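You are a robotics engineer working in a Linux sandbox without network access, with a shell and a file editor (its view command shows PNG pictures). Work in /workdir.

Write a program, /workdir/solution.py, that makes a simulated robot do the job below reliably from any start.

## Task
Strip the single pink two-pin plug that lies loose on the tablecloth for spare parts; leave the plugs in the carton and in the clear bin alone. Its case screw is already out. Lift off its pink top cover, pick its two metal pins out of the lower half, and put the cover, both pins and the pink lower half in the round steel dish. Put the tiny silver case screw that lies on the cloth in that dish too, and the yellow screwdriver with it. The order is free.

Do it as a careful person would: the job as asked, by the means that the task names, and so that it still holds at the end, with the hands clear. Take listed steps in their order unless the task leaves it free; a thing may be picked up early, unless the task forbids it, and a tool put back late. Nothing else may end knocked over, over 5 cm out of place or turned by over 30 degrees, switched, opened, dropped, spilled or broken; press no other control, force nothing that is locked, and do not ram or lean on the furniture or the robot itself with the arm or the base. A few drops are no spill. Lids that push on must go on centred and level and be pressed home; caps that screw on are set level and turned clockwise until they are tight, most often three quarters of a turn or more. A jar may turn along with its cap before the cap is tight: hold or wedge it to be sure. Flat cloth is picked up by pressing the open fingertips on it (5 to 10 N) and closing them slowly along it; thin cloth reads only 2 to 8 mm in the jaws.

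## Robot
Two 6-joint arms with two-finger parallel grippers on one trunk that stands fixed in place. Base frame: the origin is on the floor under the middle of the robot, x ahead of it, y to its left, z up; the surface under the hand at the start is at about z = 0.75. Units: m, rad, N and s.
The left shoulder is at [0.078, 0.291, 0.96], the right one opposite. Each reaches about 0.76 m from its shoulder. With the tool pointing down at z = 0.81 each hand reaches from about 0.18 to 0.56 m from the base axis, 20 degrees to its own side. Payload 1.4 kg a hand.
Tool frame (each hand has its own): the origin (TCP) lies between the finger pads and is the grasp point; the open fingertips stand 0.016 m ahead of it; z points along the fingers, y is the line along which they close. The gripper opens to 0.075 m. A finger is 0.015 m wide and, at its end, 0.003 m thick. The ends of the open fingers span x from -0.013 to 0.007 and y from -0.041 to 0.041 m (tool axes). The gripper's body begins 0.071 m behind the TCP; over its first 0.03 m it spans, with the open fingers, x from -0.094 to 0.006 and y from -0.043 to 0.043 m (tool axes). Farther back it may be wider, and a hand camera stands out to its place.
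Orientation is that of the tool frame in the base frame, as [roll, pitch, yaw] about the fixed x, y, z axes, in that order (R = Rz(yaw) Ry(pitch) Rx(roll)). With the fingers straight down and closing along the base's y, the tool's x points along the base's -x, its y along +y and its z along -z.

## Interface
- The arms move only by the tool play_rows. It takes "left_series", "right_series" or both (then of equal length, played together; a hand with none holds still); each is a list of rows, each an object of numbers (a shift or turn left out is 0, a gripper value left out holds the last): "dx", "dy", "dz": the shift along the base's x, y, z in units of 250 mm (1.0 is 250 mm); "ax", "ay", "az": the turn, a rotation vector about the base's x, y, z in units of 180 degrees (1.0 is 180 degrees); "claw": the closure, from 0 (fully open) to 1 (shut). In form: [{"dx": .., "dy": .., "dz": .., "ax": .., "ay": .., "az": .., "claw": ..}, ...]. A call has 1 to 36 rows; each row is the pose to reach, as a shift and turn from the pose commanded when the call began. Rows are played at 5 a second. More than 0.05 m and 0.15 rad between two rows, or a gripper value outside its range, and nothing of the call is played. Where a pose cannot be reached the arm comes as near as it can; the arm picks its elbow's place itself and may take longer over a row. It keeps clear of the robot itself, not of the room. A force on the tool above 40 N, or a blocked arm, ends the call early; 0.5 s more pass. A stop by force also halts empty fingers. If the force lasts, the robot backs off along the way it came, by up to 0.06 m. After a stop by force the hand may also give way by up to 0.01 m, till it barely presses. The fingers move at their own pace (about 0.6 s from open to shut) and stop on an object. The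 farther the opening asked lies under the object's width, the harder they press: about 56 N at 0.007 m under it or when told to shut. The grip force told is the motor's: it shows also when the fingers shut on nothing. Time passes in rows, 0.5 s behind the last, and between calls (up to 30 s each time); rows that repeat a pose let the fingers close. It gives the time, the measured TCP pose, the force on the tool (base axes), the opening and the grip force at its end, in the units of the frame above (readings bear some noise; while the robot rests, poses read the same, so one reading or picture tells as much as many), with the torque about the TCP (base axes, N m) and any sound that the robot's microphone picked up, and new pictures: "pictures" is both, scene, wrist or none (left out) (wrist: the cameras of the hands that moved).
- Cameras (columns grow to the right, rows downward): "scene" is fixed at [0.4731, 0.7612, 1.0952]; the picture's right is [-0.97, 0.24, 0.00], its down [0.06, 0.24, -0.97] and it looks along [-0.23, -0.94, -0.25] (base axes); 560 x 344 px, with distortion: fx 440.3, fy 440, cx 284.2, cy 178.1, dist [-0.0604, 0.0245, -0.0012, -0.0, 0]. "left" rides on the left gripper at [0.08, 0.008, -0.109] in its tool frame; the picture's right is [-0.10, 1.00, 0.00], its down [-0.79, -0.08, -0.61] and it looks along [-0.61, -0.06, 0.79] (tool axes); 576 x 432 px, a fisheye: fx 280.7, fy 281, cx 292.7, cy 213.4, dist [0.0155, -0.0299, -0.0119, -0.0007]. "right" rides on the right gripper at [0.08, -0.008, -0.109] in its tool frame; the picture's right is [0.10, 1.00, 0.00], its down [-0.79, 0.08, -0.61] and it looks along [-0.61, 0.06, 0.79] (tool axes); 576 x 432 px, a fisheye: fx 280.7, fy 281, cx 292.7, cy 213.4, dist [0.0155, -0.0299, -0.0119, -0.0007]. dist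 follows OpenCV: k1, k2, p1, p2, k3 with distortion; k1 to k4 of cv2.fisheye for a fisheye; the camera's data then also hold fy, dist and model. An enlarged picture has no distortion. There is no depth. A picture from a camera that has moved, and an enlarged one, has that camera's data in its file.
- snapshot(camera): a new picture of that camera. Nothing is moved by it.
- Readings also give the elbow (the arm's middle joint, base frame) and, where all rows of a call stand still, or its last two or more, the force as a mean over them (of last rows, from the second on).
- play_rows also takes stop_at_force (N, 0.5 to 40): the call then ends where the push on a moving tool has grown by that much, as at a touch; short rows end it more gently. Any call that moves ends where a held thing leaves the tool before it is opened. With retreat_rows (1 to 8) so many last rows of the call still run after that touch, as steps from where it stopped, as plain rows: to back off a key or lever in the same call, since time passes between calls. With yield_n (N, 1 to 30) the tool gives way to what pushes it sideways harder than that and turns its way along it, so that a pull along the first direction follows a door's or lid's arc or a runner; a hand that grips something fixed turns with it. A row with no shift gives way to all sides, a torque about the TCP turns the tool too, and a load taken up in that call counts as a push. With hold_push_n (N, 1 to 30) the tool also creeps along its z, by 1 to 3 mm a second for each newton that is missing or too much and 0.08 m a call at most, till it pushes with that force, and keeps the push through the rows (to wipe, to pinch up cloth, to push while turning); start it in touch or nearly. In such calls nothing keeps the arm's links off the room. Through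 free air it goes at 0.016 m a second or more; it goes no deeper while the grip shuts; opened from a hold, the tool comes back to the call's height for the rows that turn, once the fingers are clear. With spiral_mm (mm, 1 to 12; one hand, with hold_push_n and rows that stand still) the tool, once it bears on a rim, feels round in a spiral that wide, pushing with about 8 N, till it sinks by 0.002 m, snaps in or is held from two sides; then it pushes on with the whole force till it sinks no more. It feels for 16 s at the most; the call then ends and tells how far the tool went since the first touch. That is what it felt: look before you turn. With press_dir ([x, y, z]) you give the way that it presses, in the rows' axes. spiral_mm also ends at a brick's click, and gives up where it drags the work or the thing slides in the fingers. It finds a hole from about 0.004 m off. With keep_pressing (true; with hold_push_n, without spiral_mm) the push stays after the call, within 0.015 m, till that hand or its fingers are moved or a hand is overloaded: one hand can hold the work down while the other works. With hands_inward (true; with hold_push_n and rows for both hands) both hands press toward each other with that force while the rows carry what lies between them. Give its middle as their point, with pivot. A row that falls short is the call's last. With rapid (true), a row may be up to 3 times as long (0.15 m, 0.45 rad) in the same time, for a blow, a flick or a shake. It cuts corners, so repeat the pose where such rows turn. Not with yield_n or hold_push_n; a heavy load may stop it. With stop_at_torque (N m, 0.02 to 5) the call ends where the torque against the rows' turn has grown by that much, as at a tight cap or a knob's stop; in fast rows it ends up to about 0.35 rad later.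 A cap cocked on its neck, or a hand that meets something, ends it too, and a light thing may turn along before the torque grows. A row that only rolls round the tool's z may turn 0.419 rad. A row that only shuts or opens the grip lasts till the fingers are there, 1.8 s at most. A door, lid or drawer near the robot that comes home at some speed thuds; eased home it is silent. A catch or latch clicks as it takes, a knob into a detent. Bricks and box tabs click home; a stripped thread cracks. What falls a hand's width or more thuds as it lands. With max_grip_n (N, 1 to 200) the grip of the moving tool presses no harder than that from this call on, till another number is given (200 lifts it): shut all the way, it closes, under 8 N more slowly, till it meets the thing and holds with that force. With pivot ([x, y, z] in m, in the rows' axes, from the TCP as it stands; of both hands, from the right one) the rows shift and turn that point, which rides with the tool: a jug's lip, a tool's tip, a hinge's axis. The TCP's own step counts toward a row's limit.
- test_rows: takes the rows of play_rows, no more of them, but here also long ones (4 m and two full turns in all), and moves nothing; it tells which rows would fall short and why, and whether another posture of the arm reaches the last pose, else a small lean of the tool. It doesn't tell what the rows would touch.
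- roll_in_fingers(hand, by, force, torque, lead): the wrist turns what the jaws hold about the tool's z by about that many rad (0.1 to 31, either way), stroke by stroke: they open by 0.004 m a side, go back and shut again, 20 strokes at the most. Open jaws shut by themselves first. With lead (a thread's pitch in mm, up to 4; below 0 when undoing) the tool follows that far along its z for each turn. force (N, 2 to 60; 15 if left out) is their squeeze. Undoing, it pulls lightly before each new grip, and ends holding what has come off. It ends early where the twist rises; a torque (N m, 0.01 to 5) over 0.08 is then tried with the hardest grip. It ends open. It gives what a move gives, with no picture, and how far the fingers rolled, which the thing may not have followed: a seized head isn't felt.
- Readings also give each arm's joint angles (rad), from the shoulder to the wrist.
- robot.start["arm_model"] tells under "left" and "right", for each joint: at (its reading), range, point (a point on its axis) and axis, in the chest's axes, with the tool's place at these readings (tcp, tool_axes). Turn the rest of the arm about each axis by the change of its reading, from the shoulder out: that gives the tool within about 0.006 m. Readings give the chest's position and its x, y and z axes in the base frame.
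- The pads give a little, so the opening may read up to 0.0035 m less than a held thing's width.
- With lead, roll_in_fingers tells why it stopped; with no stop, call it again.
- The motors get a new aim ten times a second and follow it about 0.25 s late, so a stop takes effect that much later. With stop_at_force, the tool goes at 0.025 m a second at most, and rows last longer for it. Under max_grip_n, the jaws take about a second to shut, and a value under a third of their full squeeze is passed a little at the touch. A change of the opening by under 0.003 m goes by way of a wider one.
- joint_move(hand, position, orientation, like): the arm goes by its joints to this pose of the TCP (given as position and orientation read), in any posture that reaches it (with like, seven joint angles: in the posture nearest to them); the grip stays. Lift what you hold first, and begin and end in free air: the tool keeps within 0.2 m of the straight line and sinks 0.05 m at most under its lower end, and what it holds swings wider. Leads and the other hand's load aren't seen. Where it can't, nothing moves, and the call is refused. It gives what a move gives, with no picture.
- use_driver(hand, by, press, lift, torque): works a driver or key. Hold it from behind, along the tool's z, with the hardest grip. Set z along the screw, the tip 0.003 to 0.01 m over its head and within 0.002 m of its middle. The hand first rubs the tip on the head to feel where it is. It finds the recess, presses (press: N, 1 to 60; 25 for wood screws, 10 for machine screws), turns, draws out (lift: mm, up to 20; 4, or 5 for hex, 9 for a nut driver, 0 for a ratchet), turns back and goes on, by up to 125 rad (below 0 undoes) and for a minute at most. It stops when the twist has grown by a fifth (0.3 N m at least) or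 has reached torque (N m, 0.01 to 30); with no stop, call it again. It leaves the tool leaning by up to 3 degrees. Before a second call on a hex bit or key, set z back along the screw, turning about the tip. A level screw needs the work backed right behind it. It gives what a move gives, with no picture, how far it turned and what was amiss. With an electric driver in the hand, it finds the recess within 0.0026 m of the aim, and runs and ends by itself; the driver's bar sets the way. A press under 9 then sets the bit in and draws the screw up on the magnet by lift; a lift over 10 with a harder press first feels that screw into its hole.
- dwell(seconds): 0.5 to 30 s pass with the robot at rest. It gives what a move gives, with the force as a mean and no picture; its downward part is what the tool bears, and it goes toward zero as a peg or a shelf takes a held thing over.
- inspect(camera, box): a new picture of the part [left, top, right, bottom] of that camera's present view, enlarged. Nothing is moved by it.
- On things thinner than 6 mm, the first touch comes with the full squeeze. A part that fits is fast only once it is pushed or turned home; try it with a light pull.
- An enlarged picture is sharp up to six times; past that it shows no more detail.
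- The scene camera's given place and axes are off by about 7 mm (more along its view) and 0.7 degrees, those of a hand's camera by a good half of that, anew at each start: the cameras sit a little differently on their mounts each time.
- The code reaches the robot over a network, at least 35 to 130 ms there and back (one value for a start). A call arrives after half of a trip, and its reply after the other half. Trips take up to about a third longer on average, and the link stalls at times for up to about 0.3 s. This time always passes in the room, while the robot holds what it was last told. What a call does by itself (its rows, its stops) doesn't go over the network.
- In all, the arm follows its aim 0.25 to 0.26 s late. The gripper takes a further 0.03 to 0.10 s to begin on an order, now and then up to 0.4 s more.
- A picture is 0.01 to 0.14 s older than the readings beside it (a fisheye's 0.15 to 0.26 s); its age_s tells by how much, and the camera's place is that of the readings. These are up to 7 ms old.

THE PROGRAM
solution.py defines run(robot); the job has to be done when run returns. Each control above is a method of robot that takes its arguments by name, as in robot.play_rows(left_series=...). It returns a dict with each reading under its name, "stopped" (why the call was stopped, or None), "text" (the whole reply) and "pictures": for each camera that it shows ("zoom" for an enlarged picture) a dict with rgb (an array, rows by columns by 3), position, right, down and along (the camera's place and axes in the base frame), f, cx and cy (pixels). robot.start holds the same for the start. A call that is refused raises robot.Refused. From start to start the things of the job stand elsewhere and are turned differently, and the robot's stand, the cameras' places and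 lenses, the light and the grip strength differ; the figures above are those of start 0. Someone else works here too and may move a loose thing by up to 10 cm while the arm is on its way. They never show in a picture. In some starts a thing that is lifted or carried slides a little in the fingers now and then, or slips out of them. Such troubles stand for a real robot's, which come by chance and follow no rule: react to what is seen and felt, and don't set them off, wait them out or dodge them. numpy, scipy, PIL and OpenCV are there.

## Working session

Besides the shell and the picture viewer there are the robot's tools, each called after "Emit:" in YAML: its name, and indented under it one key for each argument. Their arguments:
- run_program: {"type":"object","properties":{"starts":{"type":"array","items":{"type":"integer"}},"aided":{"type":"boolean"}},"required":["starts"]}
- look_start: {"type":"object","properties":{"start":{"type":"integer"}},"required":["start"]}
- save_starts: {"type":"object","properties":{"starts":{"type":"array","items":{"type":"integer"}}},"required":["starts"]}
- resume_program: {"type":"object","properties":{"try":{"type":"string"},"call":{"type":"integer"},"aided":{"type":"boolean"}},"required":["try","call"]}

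Start 0 reads:
t: 0.0
left_position: [0.295, 0.1559, 0.9841]
left_orientation: [-3.133, 0.0, -3.14]
left_force: [-0.5, 0.0, -0.6]
left_wrist_torque: [-0.02, 0.0, -0.02]
left_gripper_width: 0.0752
left_grip_force: 0.0
left_joint angles: [0.473, 0.155, 0.0, 1.642, 1.34, 1.564, 0.475]
left_elbow: [0.1153, 0.2699, 1.2212]
right_position: [0.3102, -0.1186, 0.9834]
right_orientation: [3.136, -0.005, -3.136]
right_force: [-0.2, 0.1, -0.1]
right_wrist_torque: [-0.02, -0.04, 0.0]
right_gripper_width: 0.0749
right_grip_force: 0.1
right_joint angles: [0.55, 0.284, 0.0, 1.485, 1.372, 1.564, 0.545]
right_elbow: [0.1384, -0.2472, 1.2121]
chest position: [-0.0002, 0.0, 0.9602]
chest axes: [[1.0, -0.0002, 0.0], [0.0002, 1.0, 0.0], [0.0, 0.0, 1.0]]
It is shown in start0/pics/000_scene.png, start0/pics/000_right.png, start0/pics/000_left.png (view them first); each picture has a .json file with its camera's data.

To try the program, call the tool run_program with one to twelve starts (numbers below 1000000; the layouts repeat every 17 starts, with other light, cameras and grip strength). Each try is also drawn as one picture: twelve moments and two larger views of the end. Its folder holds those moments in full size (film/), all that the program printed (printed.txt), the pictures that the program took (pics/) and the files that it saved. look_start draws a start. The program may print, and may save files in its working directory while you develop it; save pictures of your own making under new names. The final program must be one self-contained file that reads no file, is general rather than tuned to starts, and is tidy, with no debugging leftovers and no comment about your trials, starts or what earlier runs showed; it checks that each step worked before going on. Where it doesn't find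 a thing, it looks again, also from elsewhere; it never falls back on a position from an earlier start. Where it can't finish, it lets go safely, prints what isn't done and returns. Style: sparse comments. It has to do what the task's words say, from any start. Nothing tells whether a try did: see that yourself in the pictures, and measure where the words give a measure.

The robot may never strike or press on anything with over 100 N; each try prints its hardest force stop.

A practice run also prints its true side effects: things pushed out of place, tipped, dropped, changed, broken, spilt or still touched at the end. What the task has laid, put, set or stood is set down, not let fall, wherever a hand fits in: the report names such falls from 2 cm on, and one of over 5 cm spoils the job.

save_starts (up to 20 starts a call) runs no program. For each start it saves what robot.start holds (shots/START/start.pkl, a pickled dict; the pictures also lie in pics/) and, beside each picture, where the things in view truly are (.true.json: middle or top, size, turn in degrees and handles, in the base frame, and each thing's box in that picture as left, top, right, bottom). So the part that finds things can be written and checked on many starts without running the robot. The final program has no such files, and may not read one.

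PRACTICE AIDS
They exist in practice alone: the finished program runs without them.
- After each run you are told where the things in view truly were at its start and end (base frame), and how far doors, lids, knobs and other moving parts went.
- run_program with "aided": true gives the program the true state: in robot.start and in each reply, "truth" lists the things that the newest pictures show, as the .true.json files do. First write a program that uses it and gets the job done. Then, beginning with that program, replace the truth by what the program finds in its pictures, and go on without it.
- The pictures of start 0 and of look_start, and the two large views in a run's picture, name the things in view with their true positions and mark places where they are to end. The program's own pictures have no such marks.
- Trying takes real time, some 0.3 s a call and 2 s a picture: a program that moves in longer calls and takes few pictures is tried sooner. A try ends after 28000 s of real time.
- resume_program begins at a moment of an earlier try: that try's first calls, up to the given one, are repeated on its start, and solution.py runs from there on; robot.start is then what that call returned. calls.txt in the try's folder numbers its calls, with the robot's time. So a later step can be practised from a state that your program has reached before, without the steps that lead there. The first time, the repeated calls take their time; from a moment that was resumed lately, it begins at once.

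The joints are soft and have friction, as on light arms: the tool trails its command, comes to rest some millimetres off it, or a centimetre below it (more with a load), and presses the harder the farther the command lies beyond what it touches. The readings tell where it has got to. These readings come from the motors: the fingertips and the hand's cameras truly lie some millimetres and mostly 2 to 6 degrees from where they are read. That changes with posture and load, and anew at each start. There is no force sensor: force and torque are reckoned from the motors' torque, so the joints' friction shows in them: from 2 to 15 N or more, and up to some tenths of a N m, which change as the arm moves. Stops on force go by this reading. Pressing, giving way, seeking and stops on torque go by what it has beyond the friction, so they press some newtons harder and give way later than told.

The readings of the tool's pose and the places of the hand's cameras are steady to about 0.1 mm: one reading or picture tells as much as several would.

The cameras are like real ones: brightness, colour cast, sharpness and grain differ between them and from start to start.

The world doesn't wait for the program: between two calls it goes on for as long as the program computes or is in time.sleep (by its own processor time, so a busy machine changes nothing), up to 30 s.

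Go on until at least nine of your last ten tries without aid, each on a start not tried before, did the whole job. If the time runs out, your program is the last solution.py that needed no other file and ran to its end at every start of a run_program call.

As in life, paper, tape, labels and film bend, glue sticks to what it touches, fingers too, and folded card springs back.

```bash
cd /workdir; ls -laR . | head -50; cat start0/pics/*.json; nproc; free -g; python3 -c "import cv2, numpy, scipy; print(cv2.__version__, numpy.__version__, scipy.__version__)"; pip list 2>/dev/null
```

```text
.:
total 16
drwxr-xr-x  4 agent agent 4096 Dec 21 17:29 .
drwxr-xr-x 22 root  root  4096 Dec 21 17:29 ..
drwxr-xr-x  2 agent agent 4096 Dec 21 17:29 pics
drwxr-xr-x  3 agent agent 4096 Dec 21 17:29 start0

./pics:
total 8
drwxr-xr-x 2 agent agent 4096 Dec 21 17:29 .
drwxr-xr-x 4 agent agent 4096 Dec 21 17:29 ..

./start0:
total 12
drwxr-xr-x 3 agent agent 4096 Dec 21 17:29 .
drwxr-xr-x 4 agent agent 4096 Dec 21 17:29 ..
drwxr-xr-x 2 agent agent 4096 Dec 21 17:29 pics

./start0/pics:
total 980
drwxr-xr-x 2 agent agent   4096 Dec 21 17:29 .
drwxr-xr-x 3 agent agent   4096 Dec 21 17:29 ..
-rw-r--r-- 1 agent agent    274 Jan  1  1970 000_left.json
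-rw-r--r-- 1 agent agent 328276 Jan  1  1970 000_left.png
-rw-r--r-- 1 agent agent    277 Jan  1  1970 000_right.json
-rw-r--r-- 1 agent agent 373586 Jan  1  1970 000_right.png
-rw-r--r-- 1 agent agent    275 Jan  1  1970 000_scene.json
-rw-r--r-- 1 agent agent 271774 Jan  1  1970 000_scene.png
{"position": [0.2162, 0.1648, 1.094], "right": [0.096, 0.9954, -0.0094], "down": [0.7856, -0.07, 0.6149], "along": [0.6113, -0.0664, -0.7886], "f": 280.7, "cx": 292.7, "cy": 213.4, "fy": 281.0, "dist": [0.0155, -0.0299, -0.0119, -0.0007], "model": "fisheye", "age_s": 0.191}{"position": [0.2305, -0.1286, 1.0924], "right": [-0.1025, 0.9947, 0.0044], "down": [0.7882, 0.0785, 0.6105], "along": [0.6069, 0.0661, -0.7921], "f": 280.7, "cx": 292.7, "cy": 213.4, "fy": 281.0, "dist": [0.0155, -0.0299, -0.0119, -0.0007], "model": "fisheye", "age_s": 0.167}{"position": [0.4731, 0.7612, 1.0952], "right": [-0.9711, 0.2388, 0.0], "down": [0.0594, 0.2416, -0.9686], "along": [-0.2313, -0.9405, -0.2488], "f": 440.3, "cx": 284.2, "cy": 178.1, "fy": 440.0, "dist": [-0.0604, 0.0245, -0.0012, -0.0, 0], "model": "radial", "age_s": 0.014}2
               total        used        free      shared  buff/cache   available
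Mem:               3           0           3           0           0           3
Swap:              0           0           0
4.12.0 2.3.5 1.16.1
```

View /workdir/start0/pics/000_scene.png

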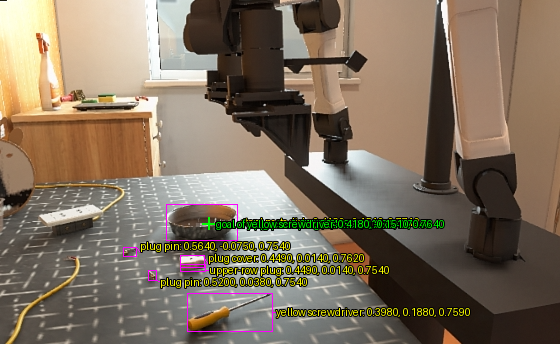

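View /workdir/start0/pics/000_right.png

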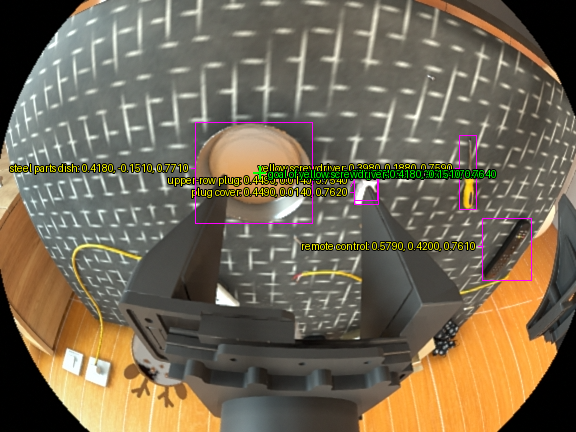

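View /workdir/start0/pics/000_left.png

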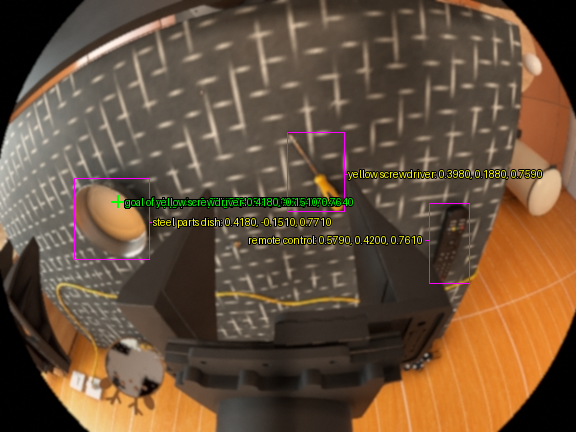

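Emit:
save_starts:
  starts: [0,1,2,3,4,5,6,7,8,9,10,11,12,13,14,15,16]

```text
shots/0: start.pkl, pics/000_scene.true.json, pics/000_right.true.json, pics/000_left.true.json
shots/1: start.pkl, pics/000_scene.true.json, pics/000_right.true.json, pics/000_left.true.json
shots/2: start.pkl, pics/000_scene.true.json, pics/000_right.true.json, pics/000_left.true.json
shots/3: start.pkl, pics/000_scene.true.json, pics/000_right.true.json, pics/000_left.true.json
shots/4: start.pkl, pics/000_scene.true.json, pics/000_right.true.json, pics/000_left.true.json
shots/5: start.pkl, pics/000_scene.true.json, pics/000_right.true.json, pics/000_left.true.json
shots/6: start.pkl, pics/000_scene.true.json, pics/000_right.true.json, pics/000_left.true.json
shots/7: start.pkl, pics/000_scene.true.json, pics/000_right.true.json, pics/000_left.true.json
shots/8: start.pkl, pics/000_scene.true.json, pics/000_right.true.json, pics/000_left.true.json
shots/9: start.pkl, pics/000_scene.true.json, pics/000_right.true.json, pics/000_left.true.json
shots/10: start.pkl, pics/000_scene.true.json, pics/000_right.true.json, pics/000_left.true.json
shots/11: start.pkl, pics/000_scene.true.json, pics/000_right.true.json, pics/000_left.true.json
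shots/12: start.pkl, pics/000_scene.true.json, pics/000_right.true.json, pics/000_left.true.json
shots/13: start.pkl, pics/000_scene.true.json, pics/000_right.true.json, pics/000_left.true.json
shots/14: start.pkl, pics/000_scene.true.json, pics/000_right.true.json, pics/000_left.true.json
shots/15: start.pkl, pics/000_scene.true.json, pics/000_right.true.json, pics/000_left.true.json
shots/16: start.pkl, pics/000_scene.true.json, pics/000_right.true.json, pics/000_left.true.json
```

```bash
cd /workdir; ls shots/0 shots/0/pics; for c in scene right left; do echo $c; cat shots/0/pics/000_$c.true.json; echo; done; python3 -c "
import pickle
s=pickle.load(open('shots/0/start.pkl','rb'))
for k,v in s.items():
    if k=='pictures':
        for c,p in v.items(): print(c,{a:(b.shape if a=='rgb' else b) for a,b in p.items()})
    else: print(k,':',v)
"
```

```text
shots/0:
pics
start.pkl

shots/0/pics:
000_left.json
000_left.png
000_left.true.json
000_right.json
000_right.png
000_right.true.json
000_scene.json
000_scene.png
000_scene.true.json
scene
{"time_s": 0.0, "things": [{"name": "plug cover", "centre": [0.449, 0.014, 0.762], "size": [0.028, 0.043, 0.008], "yaw": -90.0, "tilt": 0, "foot_top_z": [0.758, 0.766], "box": [180, 255, 204, 267]}, {"name": "parts dish", "top": [0.418, -0.151, 0.764], "size": [0.094, 0.094], "yaw": -167.0}, {"name": "plug pin", "centre": [0.564, -0.075, 0.754], "size": [0.006, 0.029, 0.009], "yaw": 134.0, "tilt": 7, "foot_top_z": [0.747, 0.76], "box": [123, 247, 136, 256]}, {"name": "plug pin", "centre": [0.52, 0.038, 0.754], "size": [0.006, 0.029, 0.009], "yaw": -160.0, "tilt": 7, "foot_top_z": [0.747, 0.76], "box": [148, 270, 156, 280]}, {"name": "upper-row plug", "centre": [0.449, 0.014, 0.754], "size": [0.028, 0.043, 0.008], "yaw": -90.0, "tilt":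 0, "foot_top_z": [0.75, 0.758], "box": [180, 264, 205, 271]}, {"name": "yellow screwdriver", "centre": [0.398, 0.188, 0.759], "size": [0.141, 0.017, 0.017], "yaw": -155.0, "tilt": 0, "foot_top_z": [0.75, 0.767], "box": [187, 293, 272, 331]}, {"name": "steel parts dish", "centre": [0.418, -0.151, 0.771], "size": [0.15, 0.146, 0.042], "yaw": -167.0, "tilt": 0, "foot_top_z": [0.75, 0.792], "box": [166, 204, 237, 240]}, {"name": "remote control", "centre": [0.579, 0.42, 0.761], "size": [0.044, 0.188, 0.022], "yaw": -92.0, "tilt": 0, "foot_top_z": [0.75, 0.772]}]}
right
{"time_s": 0.0, "things": [{"name": "plug cover", "centre": [0.449, 0.014, 0.762], "size": [0.028, 0.043, 0.008], "yaw": -90.0, "tilt": 0, "foot_top_z": [0.758, 0.766], "box": [354, 177, 378, 204]}, {"name": "parts dish", "top": [0.418, -0.151, 0.764], "size": [0.094, 0.094], "yaw": -167.0}, {"name": "plug pin", "centre": [0.564, -0.075, 0.754], "size": [0.006, 0.029, 0.009], "yaw": 134.0, "tilt": 7, "foot_top_z": [0.747, 0.76]}, {"name": "plug pin", "centre": [0.52, 0.038, 0.754], "size": [0.006, 0.029, 0.009], "yaw": -160.0, "tilt": 7, "foot_top_z": [0.747, 0.76]}, {"name": "upper-row plug", "centre": [0.449, 0.014, 0.754], "size": [0.028, 0.043, 0.008], "yaw": -90.0, "tilt": 0, "foot_top_z": [0.75, 0.758], "box": [354, 175, 377, 200]}, {"name": "yellow screwdriver", "centre": [0.398, 0.188, 0.759], "size": [0.141, 0.017, 0.017], "yaw": -155.0, "tilt": 0, "foot_top_z": [0.75, 0.767], "box": [459, 135, 476, 209]}, {"name": "steel parts dish", "centre": [0.418, -0.151, 0.771], "size": [0.15, 0.146, 0.042], "yaw": -167.0, "tilt": 0, "foot_top_z": [0.75, 0.792], "box": [195, 122, 312, 223]}, {"name": "remote control", "centre": [0.579, 0.42, 0.761], "size": [0.044, 0.188, 0.022], "yaw": -92.0, "tilt": 0, "foot_top_z":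 [0.75, 0.772], "box": [482, 218, 531, 280]}]}
left
{"time_s": 0.0, "things": [{"name": "plug cover", "centre": [0.449, 0.014, 0.762], "size": [0.028, 0.043, 0.008], "yaw": -90.0, "tilt": 0, "foot_top_z": [0.758, 0.766]}, {"name": "parts dish", "top": [0.418, -0.151, 0.764], "size": [0.094, 0.094], "yaw": -167.0}, {"name": "plug pin", "centre": [0.564, -0.075, 0.754], "size": [0.006, 0.029, 0.009], "yaw": 134.0, "tilt": 7, "foot_top_z": [0.747, 0.76]}, {"name": "plug pin", "centre": [0.52, 0.038, 0.754], "size": [0.006, 0.029, 0.009], "yaw": -160.0, "tilt": 7, "foot_top_z": [0.747, 0.76]}, {"name": "upper-row plug", "centre": [0.449, 0.014, 0.754], "size": [0.028, 0.043, 0.008], "yaw": -90.0, "tilt": 0, "foot_top_z": [0.75, 0.758]}, {"name": "yellow screwdriver", "centre": [0.398, 0.188, 0.759], "size": [0.141, 0.017, 0.017], "yaw": -155.0, "tilt": 0, "foot_top_z": [0.75, 0.767], "box": [287, 132, 344, 211]}, {"name": "steel parts dish", "centre": [0.418, -0.151, 0.771], "size": [0.15, 0.146, 0.042], "yaw": -167.0, "tilt": 0, "foot_top_z": [0.75, 0.792], "box": [74, 178, 149, 259]}, {"name": "remote control", "centre": [0.579, 0.42, 0.761], "size": [0.044, 0.188, 0.022], "yaw": -92.0, "tilt": 0, "foot_top_z": [0.75, 0.772], "box": [429, 203, 469, 283]}]}
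stopped : None
text : t: 0.0
left_position: [0.295, 0.1559, 0.9841]
left_orientation: [-3.133, 0.0, -3.14]
left_force: [-0.5, 0.0, -0.6]
left_wrist_torque: [-0.02, 0.0, -0.02]
left_gripper_width: 0.0752
left_grip_force: 0.0
left_joint angles: [0.473, 0.155, 0.0, 1.642, 1.34, 1.564, 0.475]
left_elbow: [0.1153, 0.2699, 1.2212]
right_position: [0.3102, -0.1186, 0.9834]
right_orientation: [3.136, -0.005, -3.136]
right_force: [-0.2, 0.1, -0.1]
right_wrist_torque: [-0.02, -0.04, 0.0]
right_gripper_width: 0.0749
right_grip_force: 0.1
right_joint angles: [0.55, 0.284, 0.0, 1.485, 1.372, 1.564, 0.545]
right_elbow: [0.1384, -0.2472, 1.2121]
chest position: [-0.0002, 0.0, 0.9602]
chest axes: [[1.0, -0.0002, 0.0], [0.0002, 1.0, 0.0], [0.0, 0.0, 1.0]]
t : 0.0
left_position : [0.295, 0.1559, 0.9841]
left_orientation : [-3.133, 0.0, -3.14]
left_force : [-0.5, 0.0, -0.6]
left_wrist_torque : [-0.02, 0.0, -0.02]
left_gripper_width : 0.0752
left_grip_force : 0.0
left_joint angles : [0.473, 0.155, 0.0, 1.642, 1.34, 1.564, 0.475]
left_elbow : [0.1153, 0.2699, 1.2212]
right_position : [0.3102, -0.1186, 0.9834]
right_orientation : [3.136, -0.005, -3.136]
right_force : [-0.2, 0.1, -0.1]
right_wrist_torque : [-0.02, -0.04, 0.0]
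right_gripper_width : 0.0749
right_grip_force : 0.1
right_joint angles : [0.55, 0.284, 0.0, 1.485, 1.372, 1.564, 0.545]
right_elbow : [0.1384, -0.2472, 1.2121]
chest position : [-0.0002, 0.0, 0.9602]
chest axes : [[1.0, -0.0002, 0.0], [0.0002, 1.0, 0.0], [0.0, 0.0, 1.0]]
scene {'position': array([0.4731, 0.7612, 1.0952]), 'right': array([-0.9711,  0.2388,  0.    ]), 'down': array([ 0.0594,  0.2416, -0.9686]), 'along': array([-0.2313, -0.9405, -0.2488]), 'f': 440.3, 'cx': 284.2, 'cy': 178.1, 'fy': 440.0, 'dist': array([-0.0604,  0.0245, -0.0012, -0.    ,  0.    ]), 'model': 'radial', 'age_s': 0.014, 'rgb': (344, 560, 3)}
right {'position': array([ 0.2305, -0.1286,  1.0924]), 'right': array([-0.1025,  0.9947,  0.0044]), 'down': array([0.7882, 0.0785, 0.6105]), 'along': array([ 0.6069,  0.0661, -0.7921]), 'f': 280.7, 'cx': 292.7, 'cy': 213.4, 'fy': 281.0, 'dist': array([ 0.0155, -0.0299, -0.0119, -0.0007]), 'model': 'fisheye', 'age_s': 0.167, 'rgb': (432, 576, 3)}
left {'position': array([0.2162, 0.1648, 1.094 ]), 'right': array([ 0.096 ,  0.9954, -0.0094]), 'down': array([ 0.7856, -0.07  ,  0.6149]), 'along': array([ 0.6113, -0.0664, -0.7886]), 'f': 280.7, 'cx': 292.7, 'cy': 213.4, 'fy': 281.0, 'dist': array([ 0.0155, -0.0299, -0.0119, -0.0007]), 'model': 'fisheye', 'age_s': 0.191, 'rgb': (432, 576, 3)}
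arm_model : {'left': {'at': [0.47246, 0.15481, 0.0, 1.64218, 1.33971, 1.56312, 0.47456], 'range': [[-2.58309, 3.01942], [-1.53589, 2.05949], [0.0, 0.0], [0.03491, 3.05433], [-1.53589, 1.53589], [0.03491, 3.10669], [-2.05949, 2.05949]], 'point': [[0.06, 0.3, -0.0409], [0.0778, 0.2909, 0.0], [0.0778, 0.2909, 0.0], [0.1141, 0.2723, 0.2608], [0.3386, 0.1576, 0.2644], [0.3741, 0.1394, 0.1906], [0.339, 0.1571, 0.1551]], 'axis': [[0.0, 0.0, -1.0], [0.4551, 0.8904, 0.0], [0.0, 0.0, 0.0], [0.4551, 0.8904, 0.0], [0.4551, 0.8904, 0.0], [0.8904, -0.4551, 0.0049], [-0.0008, 0.0091, 1.0]], 'slides': [False, False, False, False, False, False, False], 'tcp': [0.2951, 0.1558, 0.024], 'tool_axes': [[-1.0, -0.002, -0.0008], [-0.002, 1.0, -0.0091], [0.0008, -0.0091, -1.0]]}, 'right': {'at': [0.5503, 0.28449, 0.0, 1.48597, 1.37235, 1.56451, 0.54454], 'range': [[-2.58309, 3.01942], [-1.53589, 2.05949], [0.0, 0.0], [0.03491, 3.05433], [-1.53589, 1.53589], [0.03491, 3.10669], [-2.05949, 2.05949]], 'point': [[0.06, -0.3, -0.0409], [0.077, -0.2895, 0.0], [0.077, -0.2895, 0.0], [0.1402, -0.2508, 0.2534], [0.355, -0.119, 0.2636], [0.3886, -0.0984, 0.1895], [0.3548, -0.1189, 0.1543]], 'axis': [[0.0, 0.0, 1.0], [-0.5229, 0.8524, 0.0], [0.0, 0.0, 0.0], [-0.5229, 0.8524, 0.0], [-0.5229, 0.8524, 0.0], [-0.8524, -0.5229, 0.0014], [-0.0045, 0.0047, -1.0]], 'slides': [False, False, False, False, False, False, False], 'tcp': [0.3102, -0.1185, 0.0235], 'tool_axes': [[-1.0, -0.0057, 0.0044], [-0.0057, 1.0, 0.0047], [-0.0045, 0.0047, -1.0]]}}
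```

```bash
cd /workdir; python3 -c "
import json
for s in range(17):
    print('start',s)
    seen=set()
    for c in ['scene','right','left']:
        for t in json.load(open(f'shots/{s}/pics/000_{c}.true.json'))['things']:
            k=(t['name'],tuple(t.get('centre',t.get('top'))))
            if k in seen: continue
            seen.add(k)
            print('   ',t['name'],t.get('centre',t.get('top')),t['size'],t['yaw'],t.get('tilt'))
"
python3 -c "
from PIL import Image
import numpy as np
for c in ['scene','right','left']:
    ims=[Image.open(f'/workdir/shots/{s}/pics/000_{c}.png') for s in range(17)]
    w,h=ims[0].size
    for part in range(2):
        M=Image.new('RGB',(3*w,3*h))
        for i,im in enumerate(ims[part*9:part*9+9]): M.paste(im,((i%3)*w,(i//3)*h))
        M.save(f'/workdir/pics/m_{c}{part}.png')
"
```

```text
start 0
    plug cover [0.449, 0.014, 0.762] [0.028, 0.043, 0.008] -90.0 0
    parts dish [0.418, -0.151, 0.764] [0.094, 0.094] -167.0 None
    plug pin [0.564, -0.075, 0.754] [0.006, 0.029, 0.009] 134.0 7
    plug pin [0.52, 0.038, 0.754] [0.006, 0.029, 0.009] -160.0 7
    upper-row plug [0.449, 0.014, 0.754] [0.028, 0.043, 0.008] -90.0 0
    yellow screwdriver [0.398, 0.188, 0.759] [0.141, 0.017, 0.017] -155.0 0
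    steel parts dish [0.418, -0.151, 0.771] [0.15, 0.146, 0.042] -167.0 0
    remote control [0.579, 0.42, 0.761] [0.044, 0.188, 0.022] -92.0 0
start 1
    plug cover [0.461, 0.0, 0.762] [0.028, 0.043, 0.008] -90.0 0
    parts dish [0.523, -0.185, 0.764] [0.094, 0.094] -12.0 None
    plug pin [0.534, -0.07, 0.754] [0.006, 0.029, 0.009] 111.0 7
    plug pin [0.402, -0.088, 0.754] [0.006, 0.029, 0.009] 168.0 7
    upper-row plug [0.461, 0.0, 0.754] [0.028, 0.043, 0.008] -90.0 0
    yellow screwdriver [0.391, 0.17, 0.759] [0.141, 0.017, 0.017] -91.0 0
    steel parts dish [0.523, -0.185, 0.771] [0.15, 0.146, 0.042] -12.0 0
start 2
    plug cover [0.449, 0.122, 0.762] [0.028, 0.043, 0.008] -90.0 0
    parts dish [0.411, -0.203, 0.764] [0.094, 0.094] -69.0 None
    upper-row plug [0.449, 0.122, 0.754] [0.028, 0.043, 0.008] -90.0 0
    yellow screwdriver [0.358, 0.403, 0.759] [0.141, 0.017, 0.017] 179.0 0
    steel parts dish [0.411, -0.203, 0.771] [0.15, 0.146, 0.042] -69.0 0
start 3
    plug cover [0.429, 0.0, 0.762] [0.028, 0.043, 0.008] -90.0 0
    parts dish [0.381, -0.166, 0.764] [0.094, 0.094] -165.0 None
    plug pin [0.501, -0.044, 0.754] [0.006, 0.029, 0.009] -148.0 7
    plug pin [0.473, 0.115, 0.754] [0.006, 0.029, 0.009] 21.0 7
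    upper-row plug [0.429, 0.0, 0.754] [0.028, 0.043, 0.008] -90.0 0
    yellow screwdriver [0.366, 0.145, 0.759] [0.141, 0.017, 0.017] 120.0 0
    steel parts dish [0.381, -0.166, 0.771] [0.15, 0.146, 0.042] -165.0 0
start 4
    plug cover [0.409, 0.0, 0.762] [0.028, 0.043, 0.008] -90.0 0
    parts dish [0.372, -0.173, 0.764] [0.094, 0.094] -148.0 None
    plug pin [0.436, 0.077, 0.754] [0.006, 0.029, 0.009] 51.0 7
    upper-row plug [0.409, 0.0, 0.754] [0.028, 0.043, 0.008] -90.0 0
    yellow screwdriver [0.45, 0.287, 0.759] [0.141, 0.017, 0.017] 50.0 0
    steel parts dish [0.372, -0.173, 0.771] [0.15, 0.146, 0.042] -148.0 0
start 5
    plug cover [0.449, 0.032, 0.762] [0.028, 0.043, 0.008] -90.0 0
    parts dish [0.508, -0.102, 0.764] [0.094, 0.094] 102.0 None
    plug pin [0.558, 0.122, 0.754] [0.006, 0.029, 0.009] 29.0 7
    plug pin [0.428, 0.089, 0.754] [0.006, 0.029, 0.009] 57.0 7
    upper-row plug [0.449, 0.032, 0.754] [0.028, 0.043, 0.008] -90.0 0
    yellow screwdriver [0.361, 0.229, 0.759] [0.141, 0.017, 0.017] 49.0 0
    steel parts dish [0.508, -0.102, 0.771] [0.15, 0.146, 0.042] 102.0 0
start 6
    plug cover [0.499, -0.043, 0.762] [0.028, 0.043, 0.008] -90.0 0
    parts dish [0.386, -0.281, 0.764] [0.094, 0.094] 53.0 None
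    yellow screwdriver [0.488, 0.219, 0.759] [0.141, 0.017, 0.017] 55.0 0
    steel parts dish [0.386, -0.281, 0.771] [0.15, 0.146, 0.042] 53.0 0
start 7
    plug cover [0.38, 0.254, 0.762] [0.028, 0.043, 0.008] -45.0 0
    parts dish [0.452, 0.014, 0.764] [0.094, 0.094] -27.0 None
    plug pin [0.463, 0.389, 0.754] [0.006, 0.029, 0.009] 66.0 7
    plug pin [0.379, 0.341, 0.754] [0.006, 0.029, 0.009] -174.0 7
    upper-row plug [0.38, 0.254, 0.754] [0.028, 0.043, 0.008] -45.0 0
    case screw [0.232, 0.102, 0.757] [0.005, 0.005, 0.015] -3.0 0
    yellow screwdriver [0.282, 0.442, 0.759] [0.141, 0.017, 0.017] -100.0 0
    steel parts dish [0.452, 0.014, 0.771] [0.15, 0.146, 0.042] -27.0 0Traceback (most recent call last):
  File "<string>", line 11, in <module>
    print('   ',t['name'],t.get('centre',t.get('top')),t['size'],t['yaw'],t.get('tilt'))
                                                       ~^^^^^^^^
KeyError: 'size'
```

View /workdir/pics/m_scene0.png

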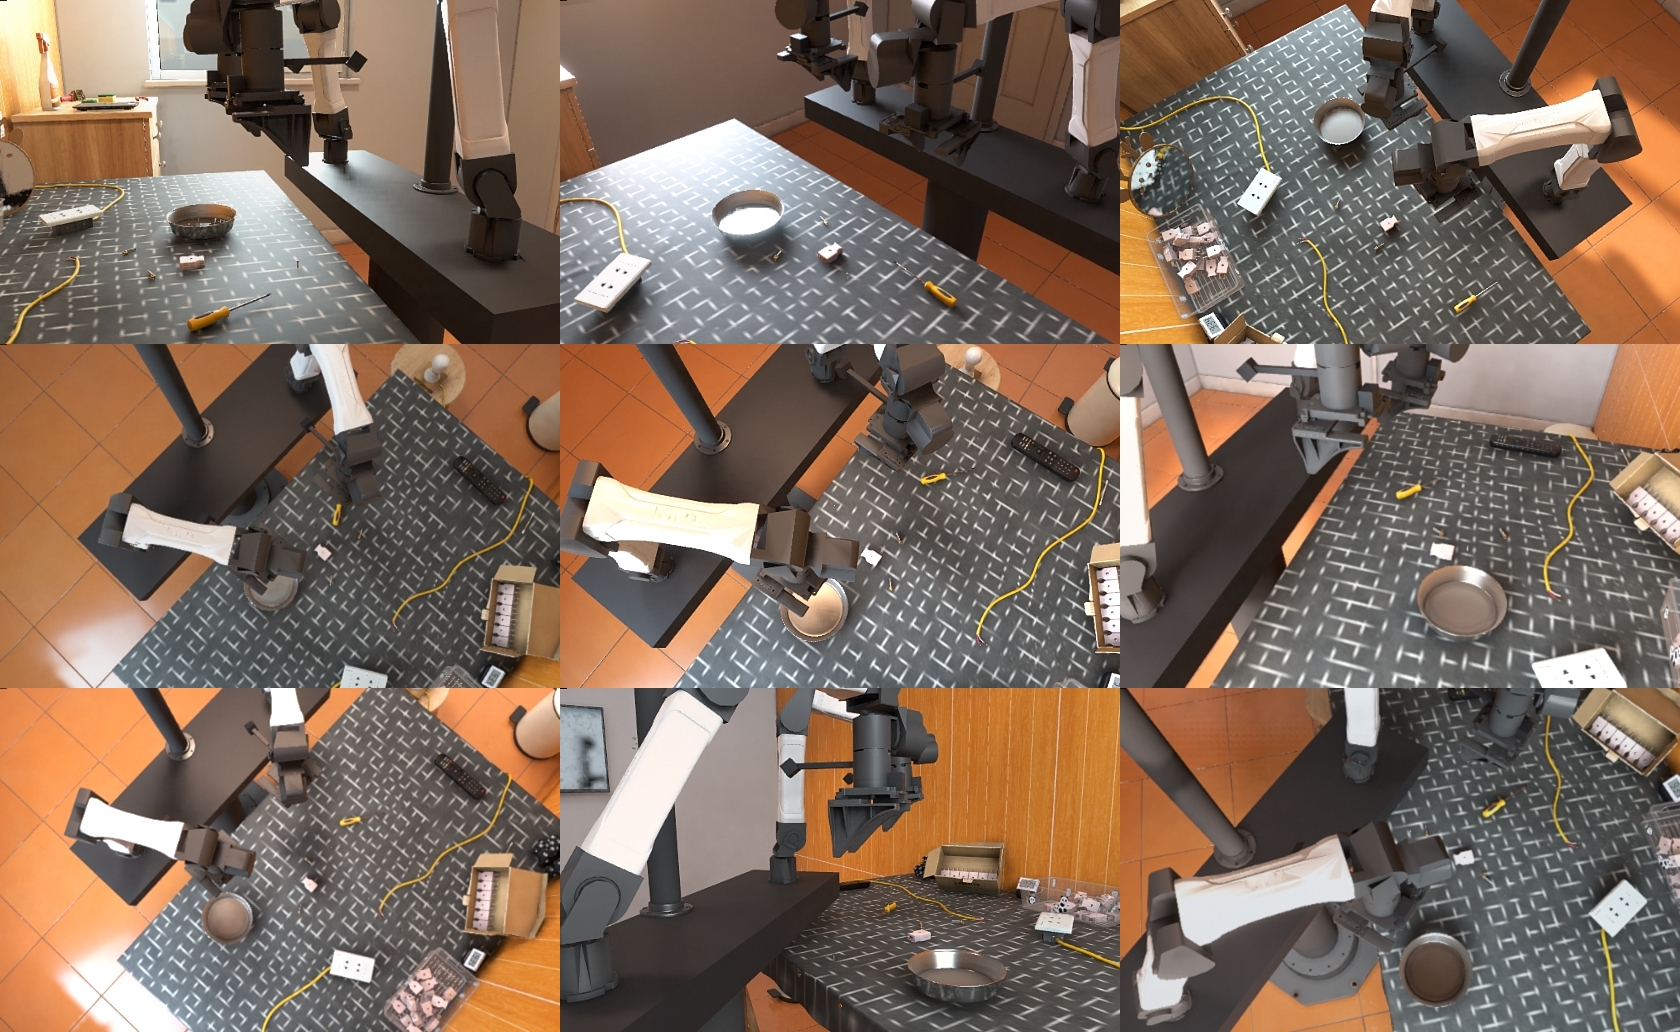

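View /workdir/pics/m_right0.png

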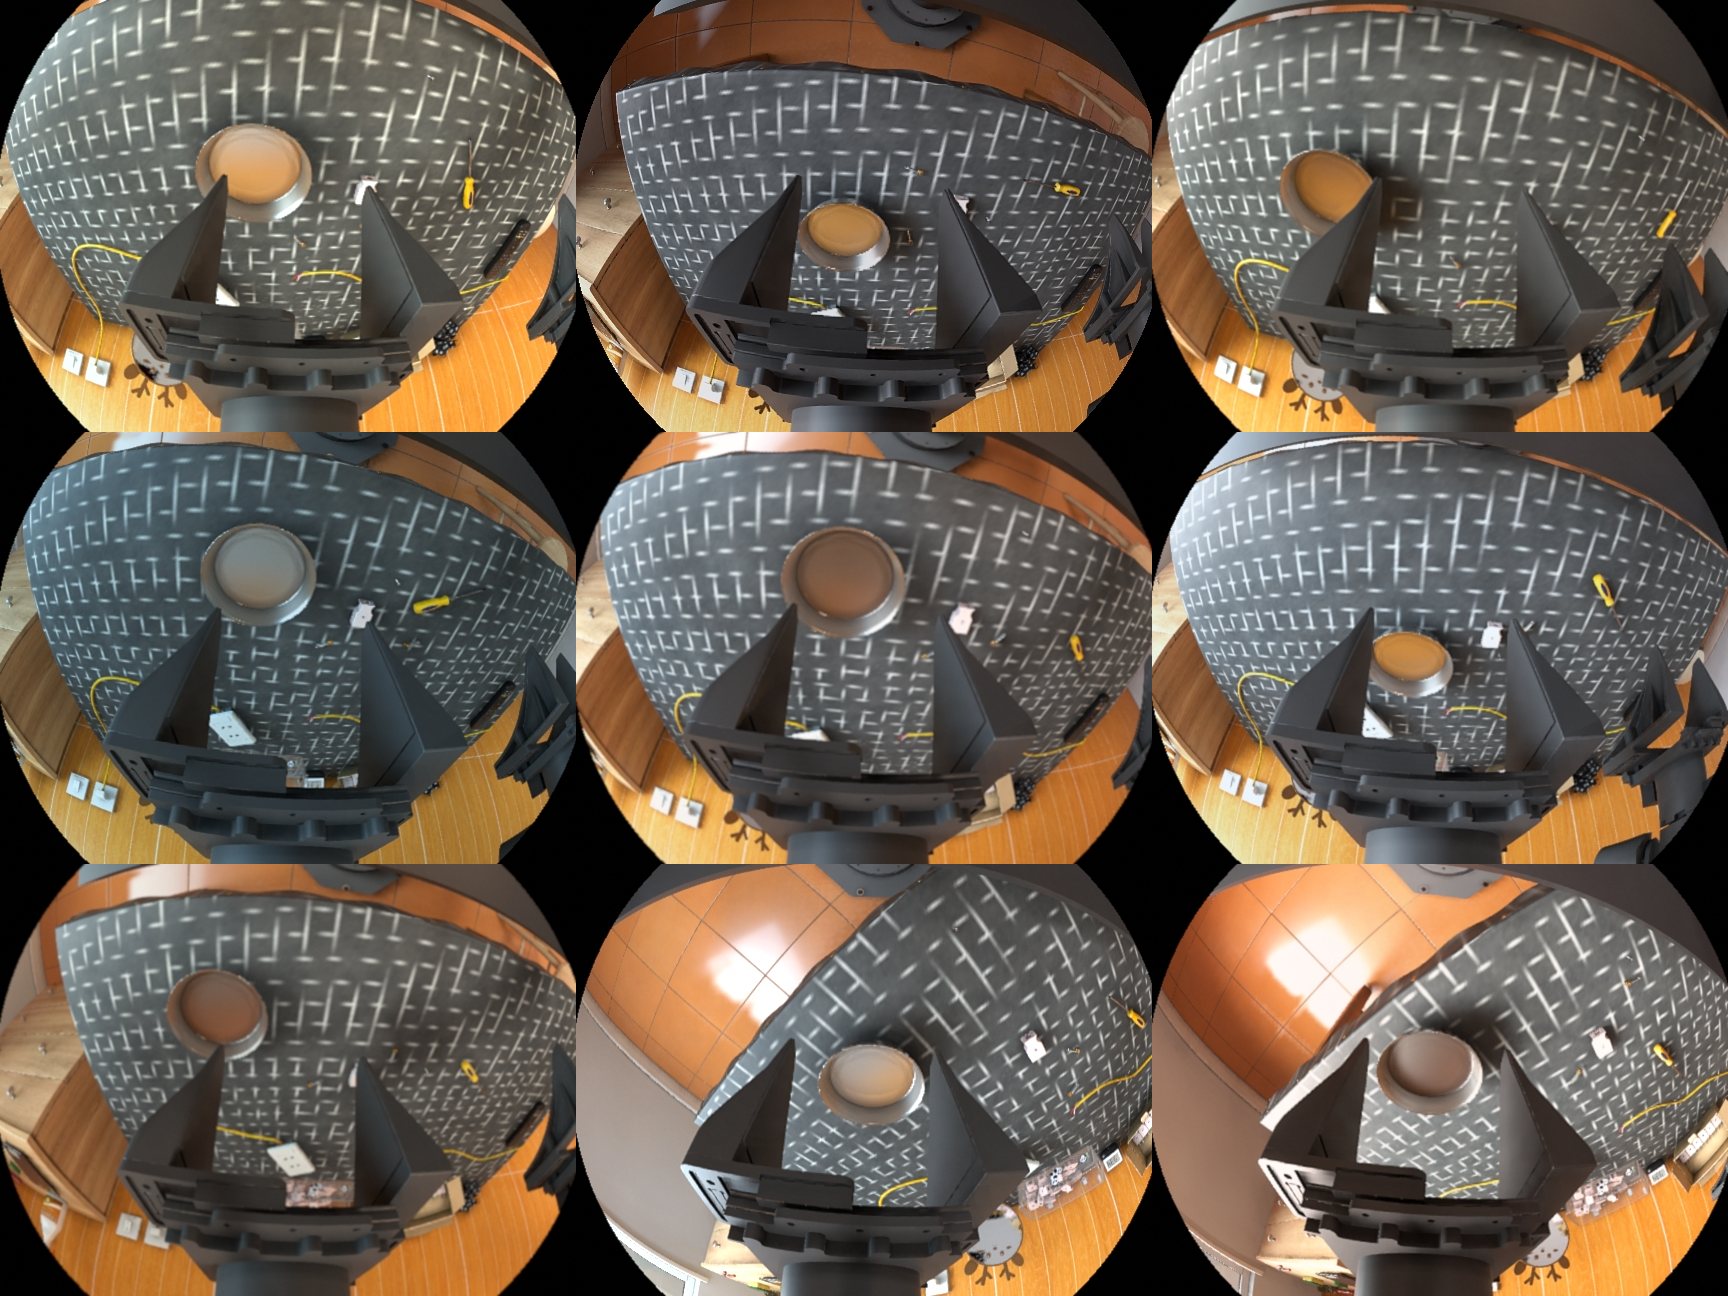

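```bash
cd /workdir; python3 -c "
import json
for s in range(7,17):
    print('start',s)
    seen=set()
    for c in ['scene','right','left']:
        for t in json.load(open(f'shots/{s}/pics/000_{c}.true.json'))['things']:
            k=(t['name'],tuple(t.get('centre',t.get('top',[]))))
            if k in seen: continue
            seen.add(k)
            if 'size' not in t: print('   ',t); continue
            print('   ',t['name'],t.get('centre',t.get('top')),t['size'],t['yaw'],t.get('tilt'))
"

```

```text
start 7
    plug cover [0.38, 0.254, 0.762] [0.028, 0.043, 0.008] -45.0 0
    parts dish [0.452, 0.014, 0.764] [0.094, 0.094] -27.0 None
    plug pin [0.463, 0.389, 0.754] [0.006, 0.029, 0.009] 66.0 7
    plug pin [0.379, 0.341, 0.754] [0.006, 0.029, 0.009] -174.0 7
    upper-row plug [0.38, 0.254, 0.754] [0.028, 0.043, 0.008] -45.0 0
    case screw [0.232, 0.102, 0.757] [0.005, 0.005, 0.015] -3.0 0
    yellow screwdriver [0.282, 0.442, 0.759] [0.141, 0.017, 0.017] -100.0 0
    steel parts dish [0.452, 0.014, 0.771] [0.15, 0.146, 0.042] -27.0 0
    {'name': 'wide carton flap', 'centre': [0.388, 0.744, 0.841], 'moves': 'turns', 'axis': [-0.14, -0.62, -0.77], 'pivot': [0.4, 0.695, 0.81], 'now': 214.0, 'shut_open': [0.0, 120.0], 'box': [363, 159, 381, 190]}
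    {'name': 'carton lock tab', 'centre': [0.496, 0.667, 0.803], 'moves': 'turns', 'axis': [0.98, -0.22, 0.0], 'pivot': [0.489, 0.676, 0.808], 'now': 165.0, 'shut_open': [0.0, 120.0], 'box': [403, 190, 413, 195]}
    {'name': 'previous channel key', 'centre': [0.124, 0.701, 0.772], 'handles': [[0.124, 0.7, 0.773]], 'moves': 'slides', 'axis': [0.0, 0.0, -1.0], 'now': -0.0, 'shut_open': [0.0, 0.001]}
    {'name': 'next channel key', 'centre': [0.133, 0.709, 0.772], 'handles': [[0.133, 0.709, 0.773]], 'moves': 'slides', 'axis': [0.0, 0.0, -1.0], 'now': -0.0, 'shut_open': [0.0, 0.001]}
    new pink plug [0.431, 0.744, 0.803] [0.028, 0.058, 0.016] -13.0 50
    remote control [0.111, 0.706, 0.761] [0.044, 0.188, 0.022] -46.0 0
    new pink plug [0.46, 0.738, 0.803] [0.028, 0.058, 0.016] -13.0 50
    {'name': 'volume down key', 'centre': [0.106, 0.719, 0.772], 'handles': [[0.106, 0.719, 0.773]], 'moves': 'slides', 'axis': [0.0, 0.0, -1.0], 'now': -0.0, 'shut_open': [0.0, 0.001]}
start 8
    plug cover [0.355, 0.285, 0.762] [0.028, 0.043, 0.008] -45.0 0
    parts dish [0.434, 0.028, 0.764] [0.094, 0.094] 148.0 None
    plug pin [0.427, 0.27, 0.754] [0.006, 0.029, 0.009] -98.0 7
    plug pin [0.245, 0.299, 0.754] [0.006, 0.029, 0.009] 38.0 7
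    upper-row plug [0.355, 0.285, 0.754] [0.028, 0.043, 0.008] -45.0 0
    yellow screwdriver [0.365, 0.476, 0.759] [0.141, 0.017, 0.017] 69.0 0
    steel parts dish [0.434, 0.028, 0.771] [0.15, 0.146, 0.042] 148.0 0
    {'name': 'previous channel key', 'centre': [0.159, 0.736, 0.772], 'handles': [[0.159, 0.736, 0.773]], 'moves': 'slides', 'axis': [0.0, 0.0, -1.0], 'now': -0.0, 'shut_open': [0.0, 0.001]}
    {'name': 'next channel key', 'centre': [0.169, 0.745, 0.772], 'handles': [[0.169, 0.745, 0.773]], 'moves': 'slides', 'axis': [0.0, 0.0, -1.0], 'now': -0.0, 'shut_open': [0.0, 0.001]}
    remote control [0.147, 0.742, 0.761] [0.044, 0.188, 0.022] -46.0 0
    {'name': 'volume down key', 'centre': [0.141, 0.755, 0.772], 'handles': [[0.141, 0.755, 0.773]], 'moves': 'slides', 'axis': [0.0, 0.0, -1.0], 'now': -0.0, 'shut_open': [0.0, 0.001]}
    {'name': 'wide carton flap', 'centre': [0.424, 0.78, 0.841], 'moves': 'turns', 'axis': [-0.14, -0.62, -0.77], 'pivot': [0.435, 0.731, 0.81], 'now': 214.0, 'shut_open': [0.0, 120.0], 'box': [452, -2, 492, 41]}
    {'name': 'volume up key', 'centre': [0.151, 0.764, 0.772], 'handles': [[0.151, 0.764, 0.773]], 'moves': 'slides', 'axis': [0.0, 0.0, -1.0], 'now': -0.0, 'shut_open': [0.0, 0.001]}
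    {'name': 'carton lock tab', 'centre': [0.532, 0.703, 0.803], 'moves': 'turns', 'axis': [0.98, -0.22, 0.0], 'pivot': [0.525, 0.711, 0.808], 'now': 165.0, 'shut_open': [0.0, 120.0], 'box': [486, 62, 499, 74]}
    {'name': 'remote power key', 'centre': [0.199, 0.804, 0.772], 'handles': [[0.199, 0.804, 0.773]], 'moves': 'slides', 'axis': [0.0, 0.0, -1.0], 'now': -0.0, 'shut_open': [0.0, 0.001]}
    new pink plug [0.467, 0.78, 0.803] [0.028, 0.058, 0.016] -13.0 50
start 9
    plug cover [0.436, 0.0, 0.762] [0.028, 0.043, 0.008] -90.0 0
    parts dish [0.384, -0.211, 0.764] [0.094, 0.094] 156.0 None
    plug pin [0.383, 0.052, 0.754] [0.006, 0.029, 0.009] 148.0 7
    plug pin [0.358, 0.097, 0.754] [0.006, 0.029, 0.009] 84.0 7
    upper-row plug [0.436, 0.0, 0.754] [0.028, 0.043, 0.008] -90.0 0
    yellow screwdriver [0.502, 0.224, 0.759] [0.141, 0.017, 0.017] 8.0 0
    steel parts dish [0.384, -0.211, 0.771] [0.15, 0.146, 0.042] 156.0 0
start 10
    plug cover [0.488, -0.05, 0.762] [0.028, 0.043, 0.008] -90.0 0
    parts dish [0.388, -0.222, 0.764] [0.094, 0.094] -56.0 None
    plug pin [0.439, -0.045, 0.754] [0.006, 0.029, 0.009] -160.0 7
    plug pin [0.376, -0.062, 0.754] [0.006, 0.029, 0.009] -129.0 7
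    upper-row plug [0.488, -0.05, 0.754] [0.028, 0.043, 0.008] -90.0 0
    yellow screwdriver [0.583, 0.181, 0.759] [0.141, 0.017, 0.017] -4.0 0
    steel parts dish [0.388, -0.222, 0.771] [0.15, 0.146, 0.042] -56.0 0
    socket box [0.7, -0.242, 0.769] [0.069, 0.118, 0.038] -62.0 0
start 11
    plug cover [0.424, 0.05, 0.762] [0.028, 0.043, 0.008] -90.0 0
    parts dish [0.354, -0.19, 0.764] [0.094, 0.094] 128.0 None
    upper-row plug [0.424, 0.05, 0.754] [0.028, 0.043, 0.008] -90.0 0
    yellow screwdriver [0.608, 0.169, 0.759] [0.141, 0.017, 0.017] -4.0 0
    steel parts dish [0.354, -0.19, 0.771] [0.15, 0.146, 0.042] 128.0 0
start 12
    plug cover [0.494, 0.05, 0.762] [0.028, 0.043, 0.008] -90.0 0
    parts dish [0.428, -0.091, 0.764] [0.094, 0.094] 1.0 None
    plug pin [0.563, 0.091, 0.754] [0.006, 0.029, 0.009] -121.0 7
    plug pin [0.401, 0.1, 0.754] [0.006, 0.029, 0.009] 4.0 7
    upper-row plug [0.494, 0.05, 0.754] [0.028, 0.043, 0.008] -90.0 0
    yellow screwdriver [0.568, 0.201, 0.759] [0.141, 0.017, 0.017] -129.0 0
    steel parts dish [0.428, -0.091, 0.771] [0.15, 0.146, 0.042] 1.0 0
start 13
    plug cover [0.417, 0.0, 0.762] [0.028, 0.043, 0.008] -90.0 0
    parts dish [0.425, -0.127, 0.764] [0.094, 0.094] 96.0 None
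    plug pin [0.327, 0.084, 0.754] [0.006, 0.029, 0.009] 112.0 7
    plug pin [0.314, -0.036, 0.754] [0.006, 0.029, 0.009] 161.0 7
    upper-row plug [0.417, 0.0, 0.754] [0.028, 0.043, 0.008] -90.0 0
    yellow screwdriver [0.462, 0.105, 0.759] [0.141, 0.017, 0.017] 145.0 0
    steel parts dish [0.425, -0.127, 0.771] [0.15, 0.146, 0.042] 96.0 0
start 14
    plug cover [0.409, 0.0, 0.762] [0.028, 0.043, 0.008] -90.0 0
    parts dish [0.425, -0.273, 0.764] [0.094, 0.094] 91.0 None
    plug pin [0.484, 0.005, 0.754] [0.006, 0.029, 0.009] 139.0 7
    plug pin [0.302, -0.095, 0.754] [0.006, 0.029, 0.009] -174.0 7
    upper-row plug [0.409, 0.0, 0.754] [0.028, 0.043, 0.008] -90.0 0
    yellow screwdriver [0.359, 0.202, 0.759] [0.141, 0.017, 0.017] -123.0 0
    steel parts dish [0.425, -0.273, 0.771] [0.15, 0.146, 0.042] 91.0 0
    remote control [0.579, 0.47, 0.761] [0.044, 0.188, 0.022] -92.0 0
    socket box [0.7, -0.192, 0.769] [0.069, 0.118, 0.038] -62.0 0
start 15
    plug cover [0.449, -0.04, 0.762] [0.028, 0.043, 0.008] -90.0 0
    parts dish [0.418, -0.382, 0.764] [0.094, 0.094] -22.0 None
    plug pin [0.384, 0.072, 0.754] [0.006, 0.029, 0.009] 127.0 7
    upper-row plug [0.449, -0.04, 0.754] [0.028, 0.043, 0.008] -90.0 0
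    yellow screwdriver [0.446, 0.121, 0.759] [0.141, 0.017, 0.017] 83.0 0
    steel parts dish [0.418, -0.382, 0.771] [0.15, 0.146, 0.042] -22.0 0
start 16
    plug cover [0.316, 0.05, 0.762] [0.028, 0.043, 0.008] -90.0 0
    parts dish [0.464, -0.121, 0.764] [0.094, 0.094] -135.0 None
    plug pin [0.263, -0.08, 0.754] [0.006, 0.029, 0.009] -123.0 7
    plug pin [0.314, -0.017, 0.754] [0.006, 0.029, 0.009] 166.0 7
    upper-row plug [0.316, 0.05, 0.754] [0.028, 0.043, 0.008] -90.0 0
    yellow screwdriver [0.428, 0.225, 0.759] [0.141, 0.017, 0.017] -120.0 0
    steel parts dish [0.464, -0.121, 0.771] [0.15, 0.146, 0.042] -135.0 0
```

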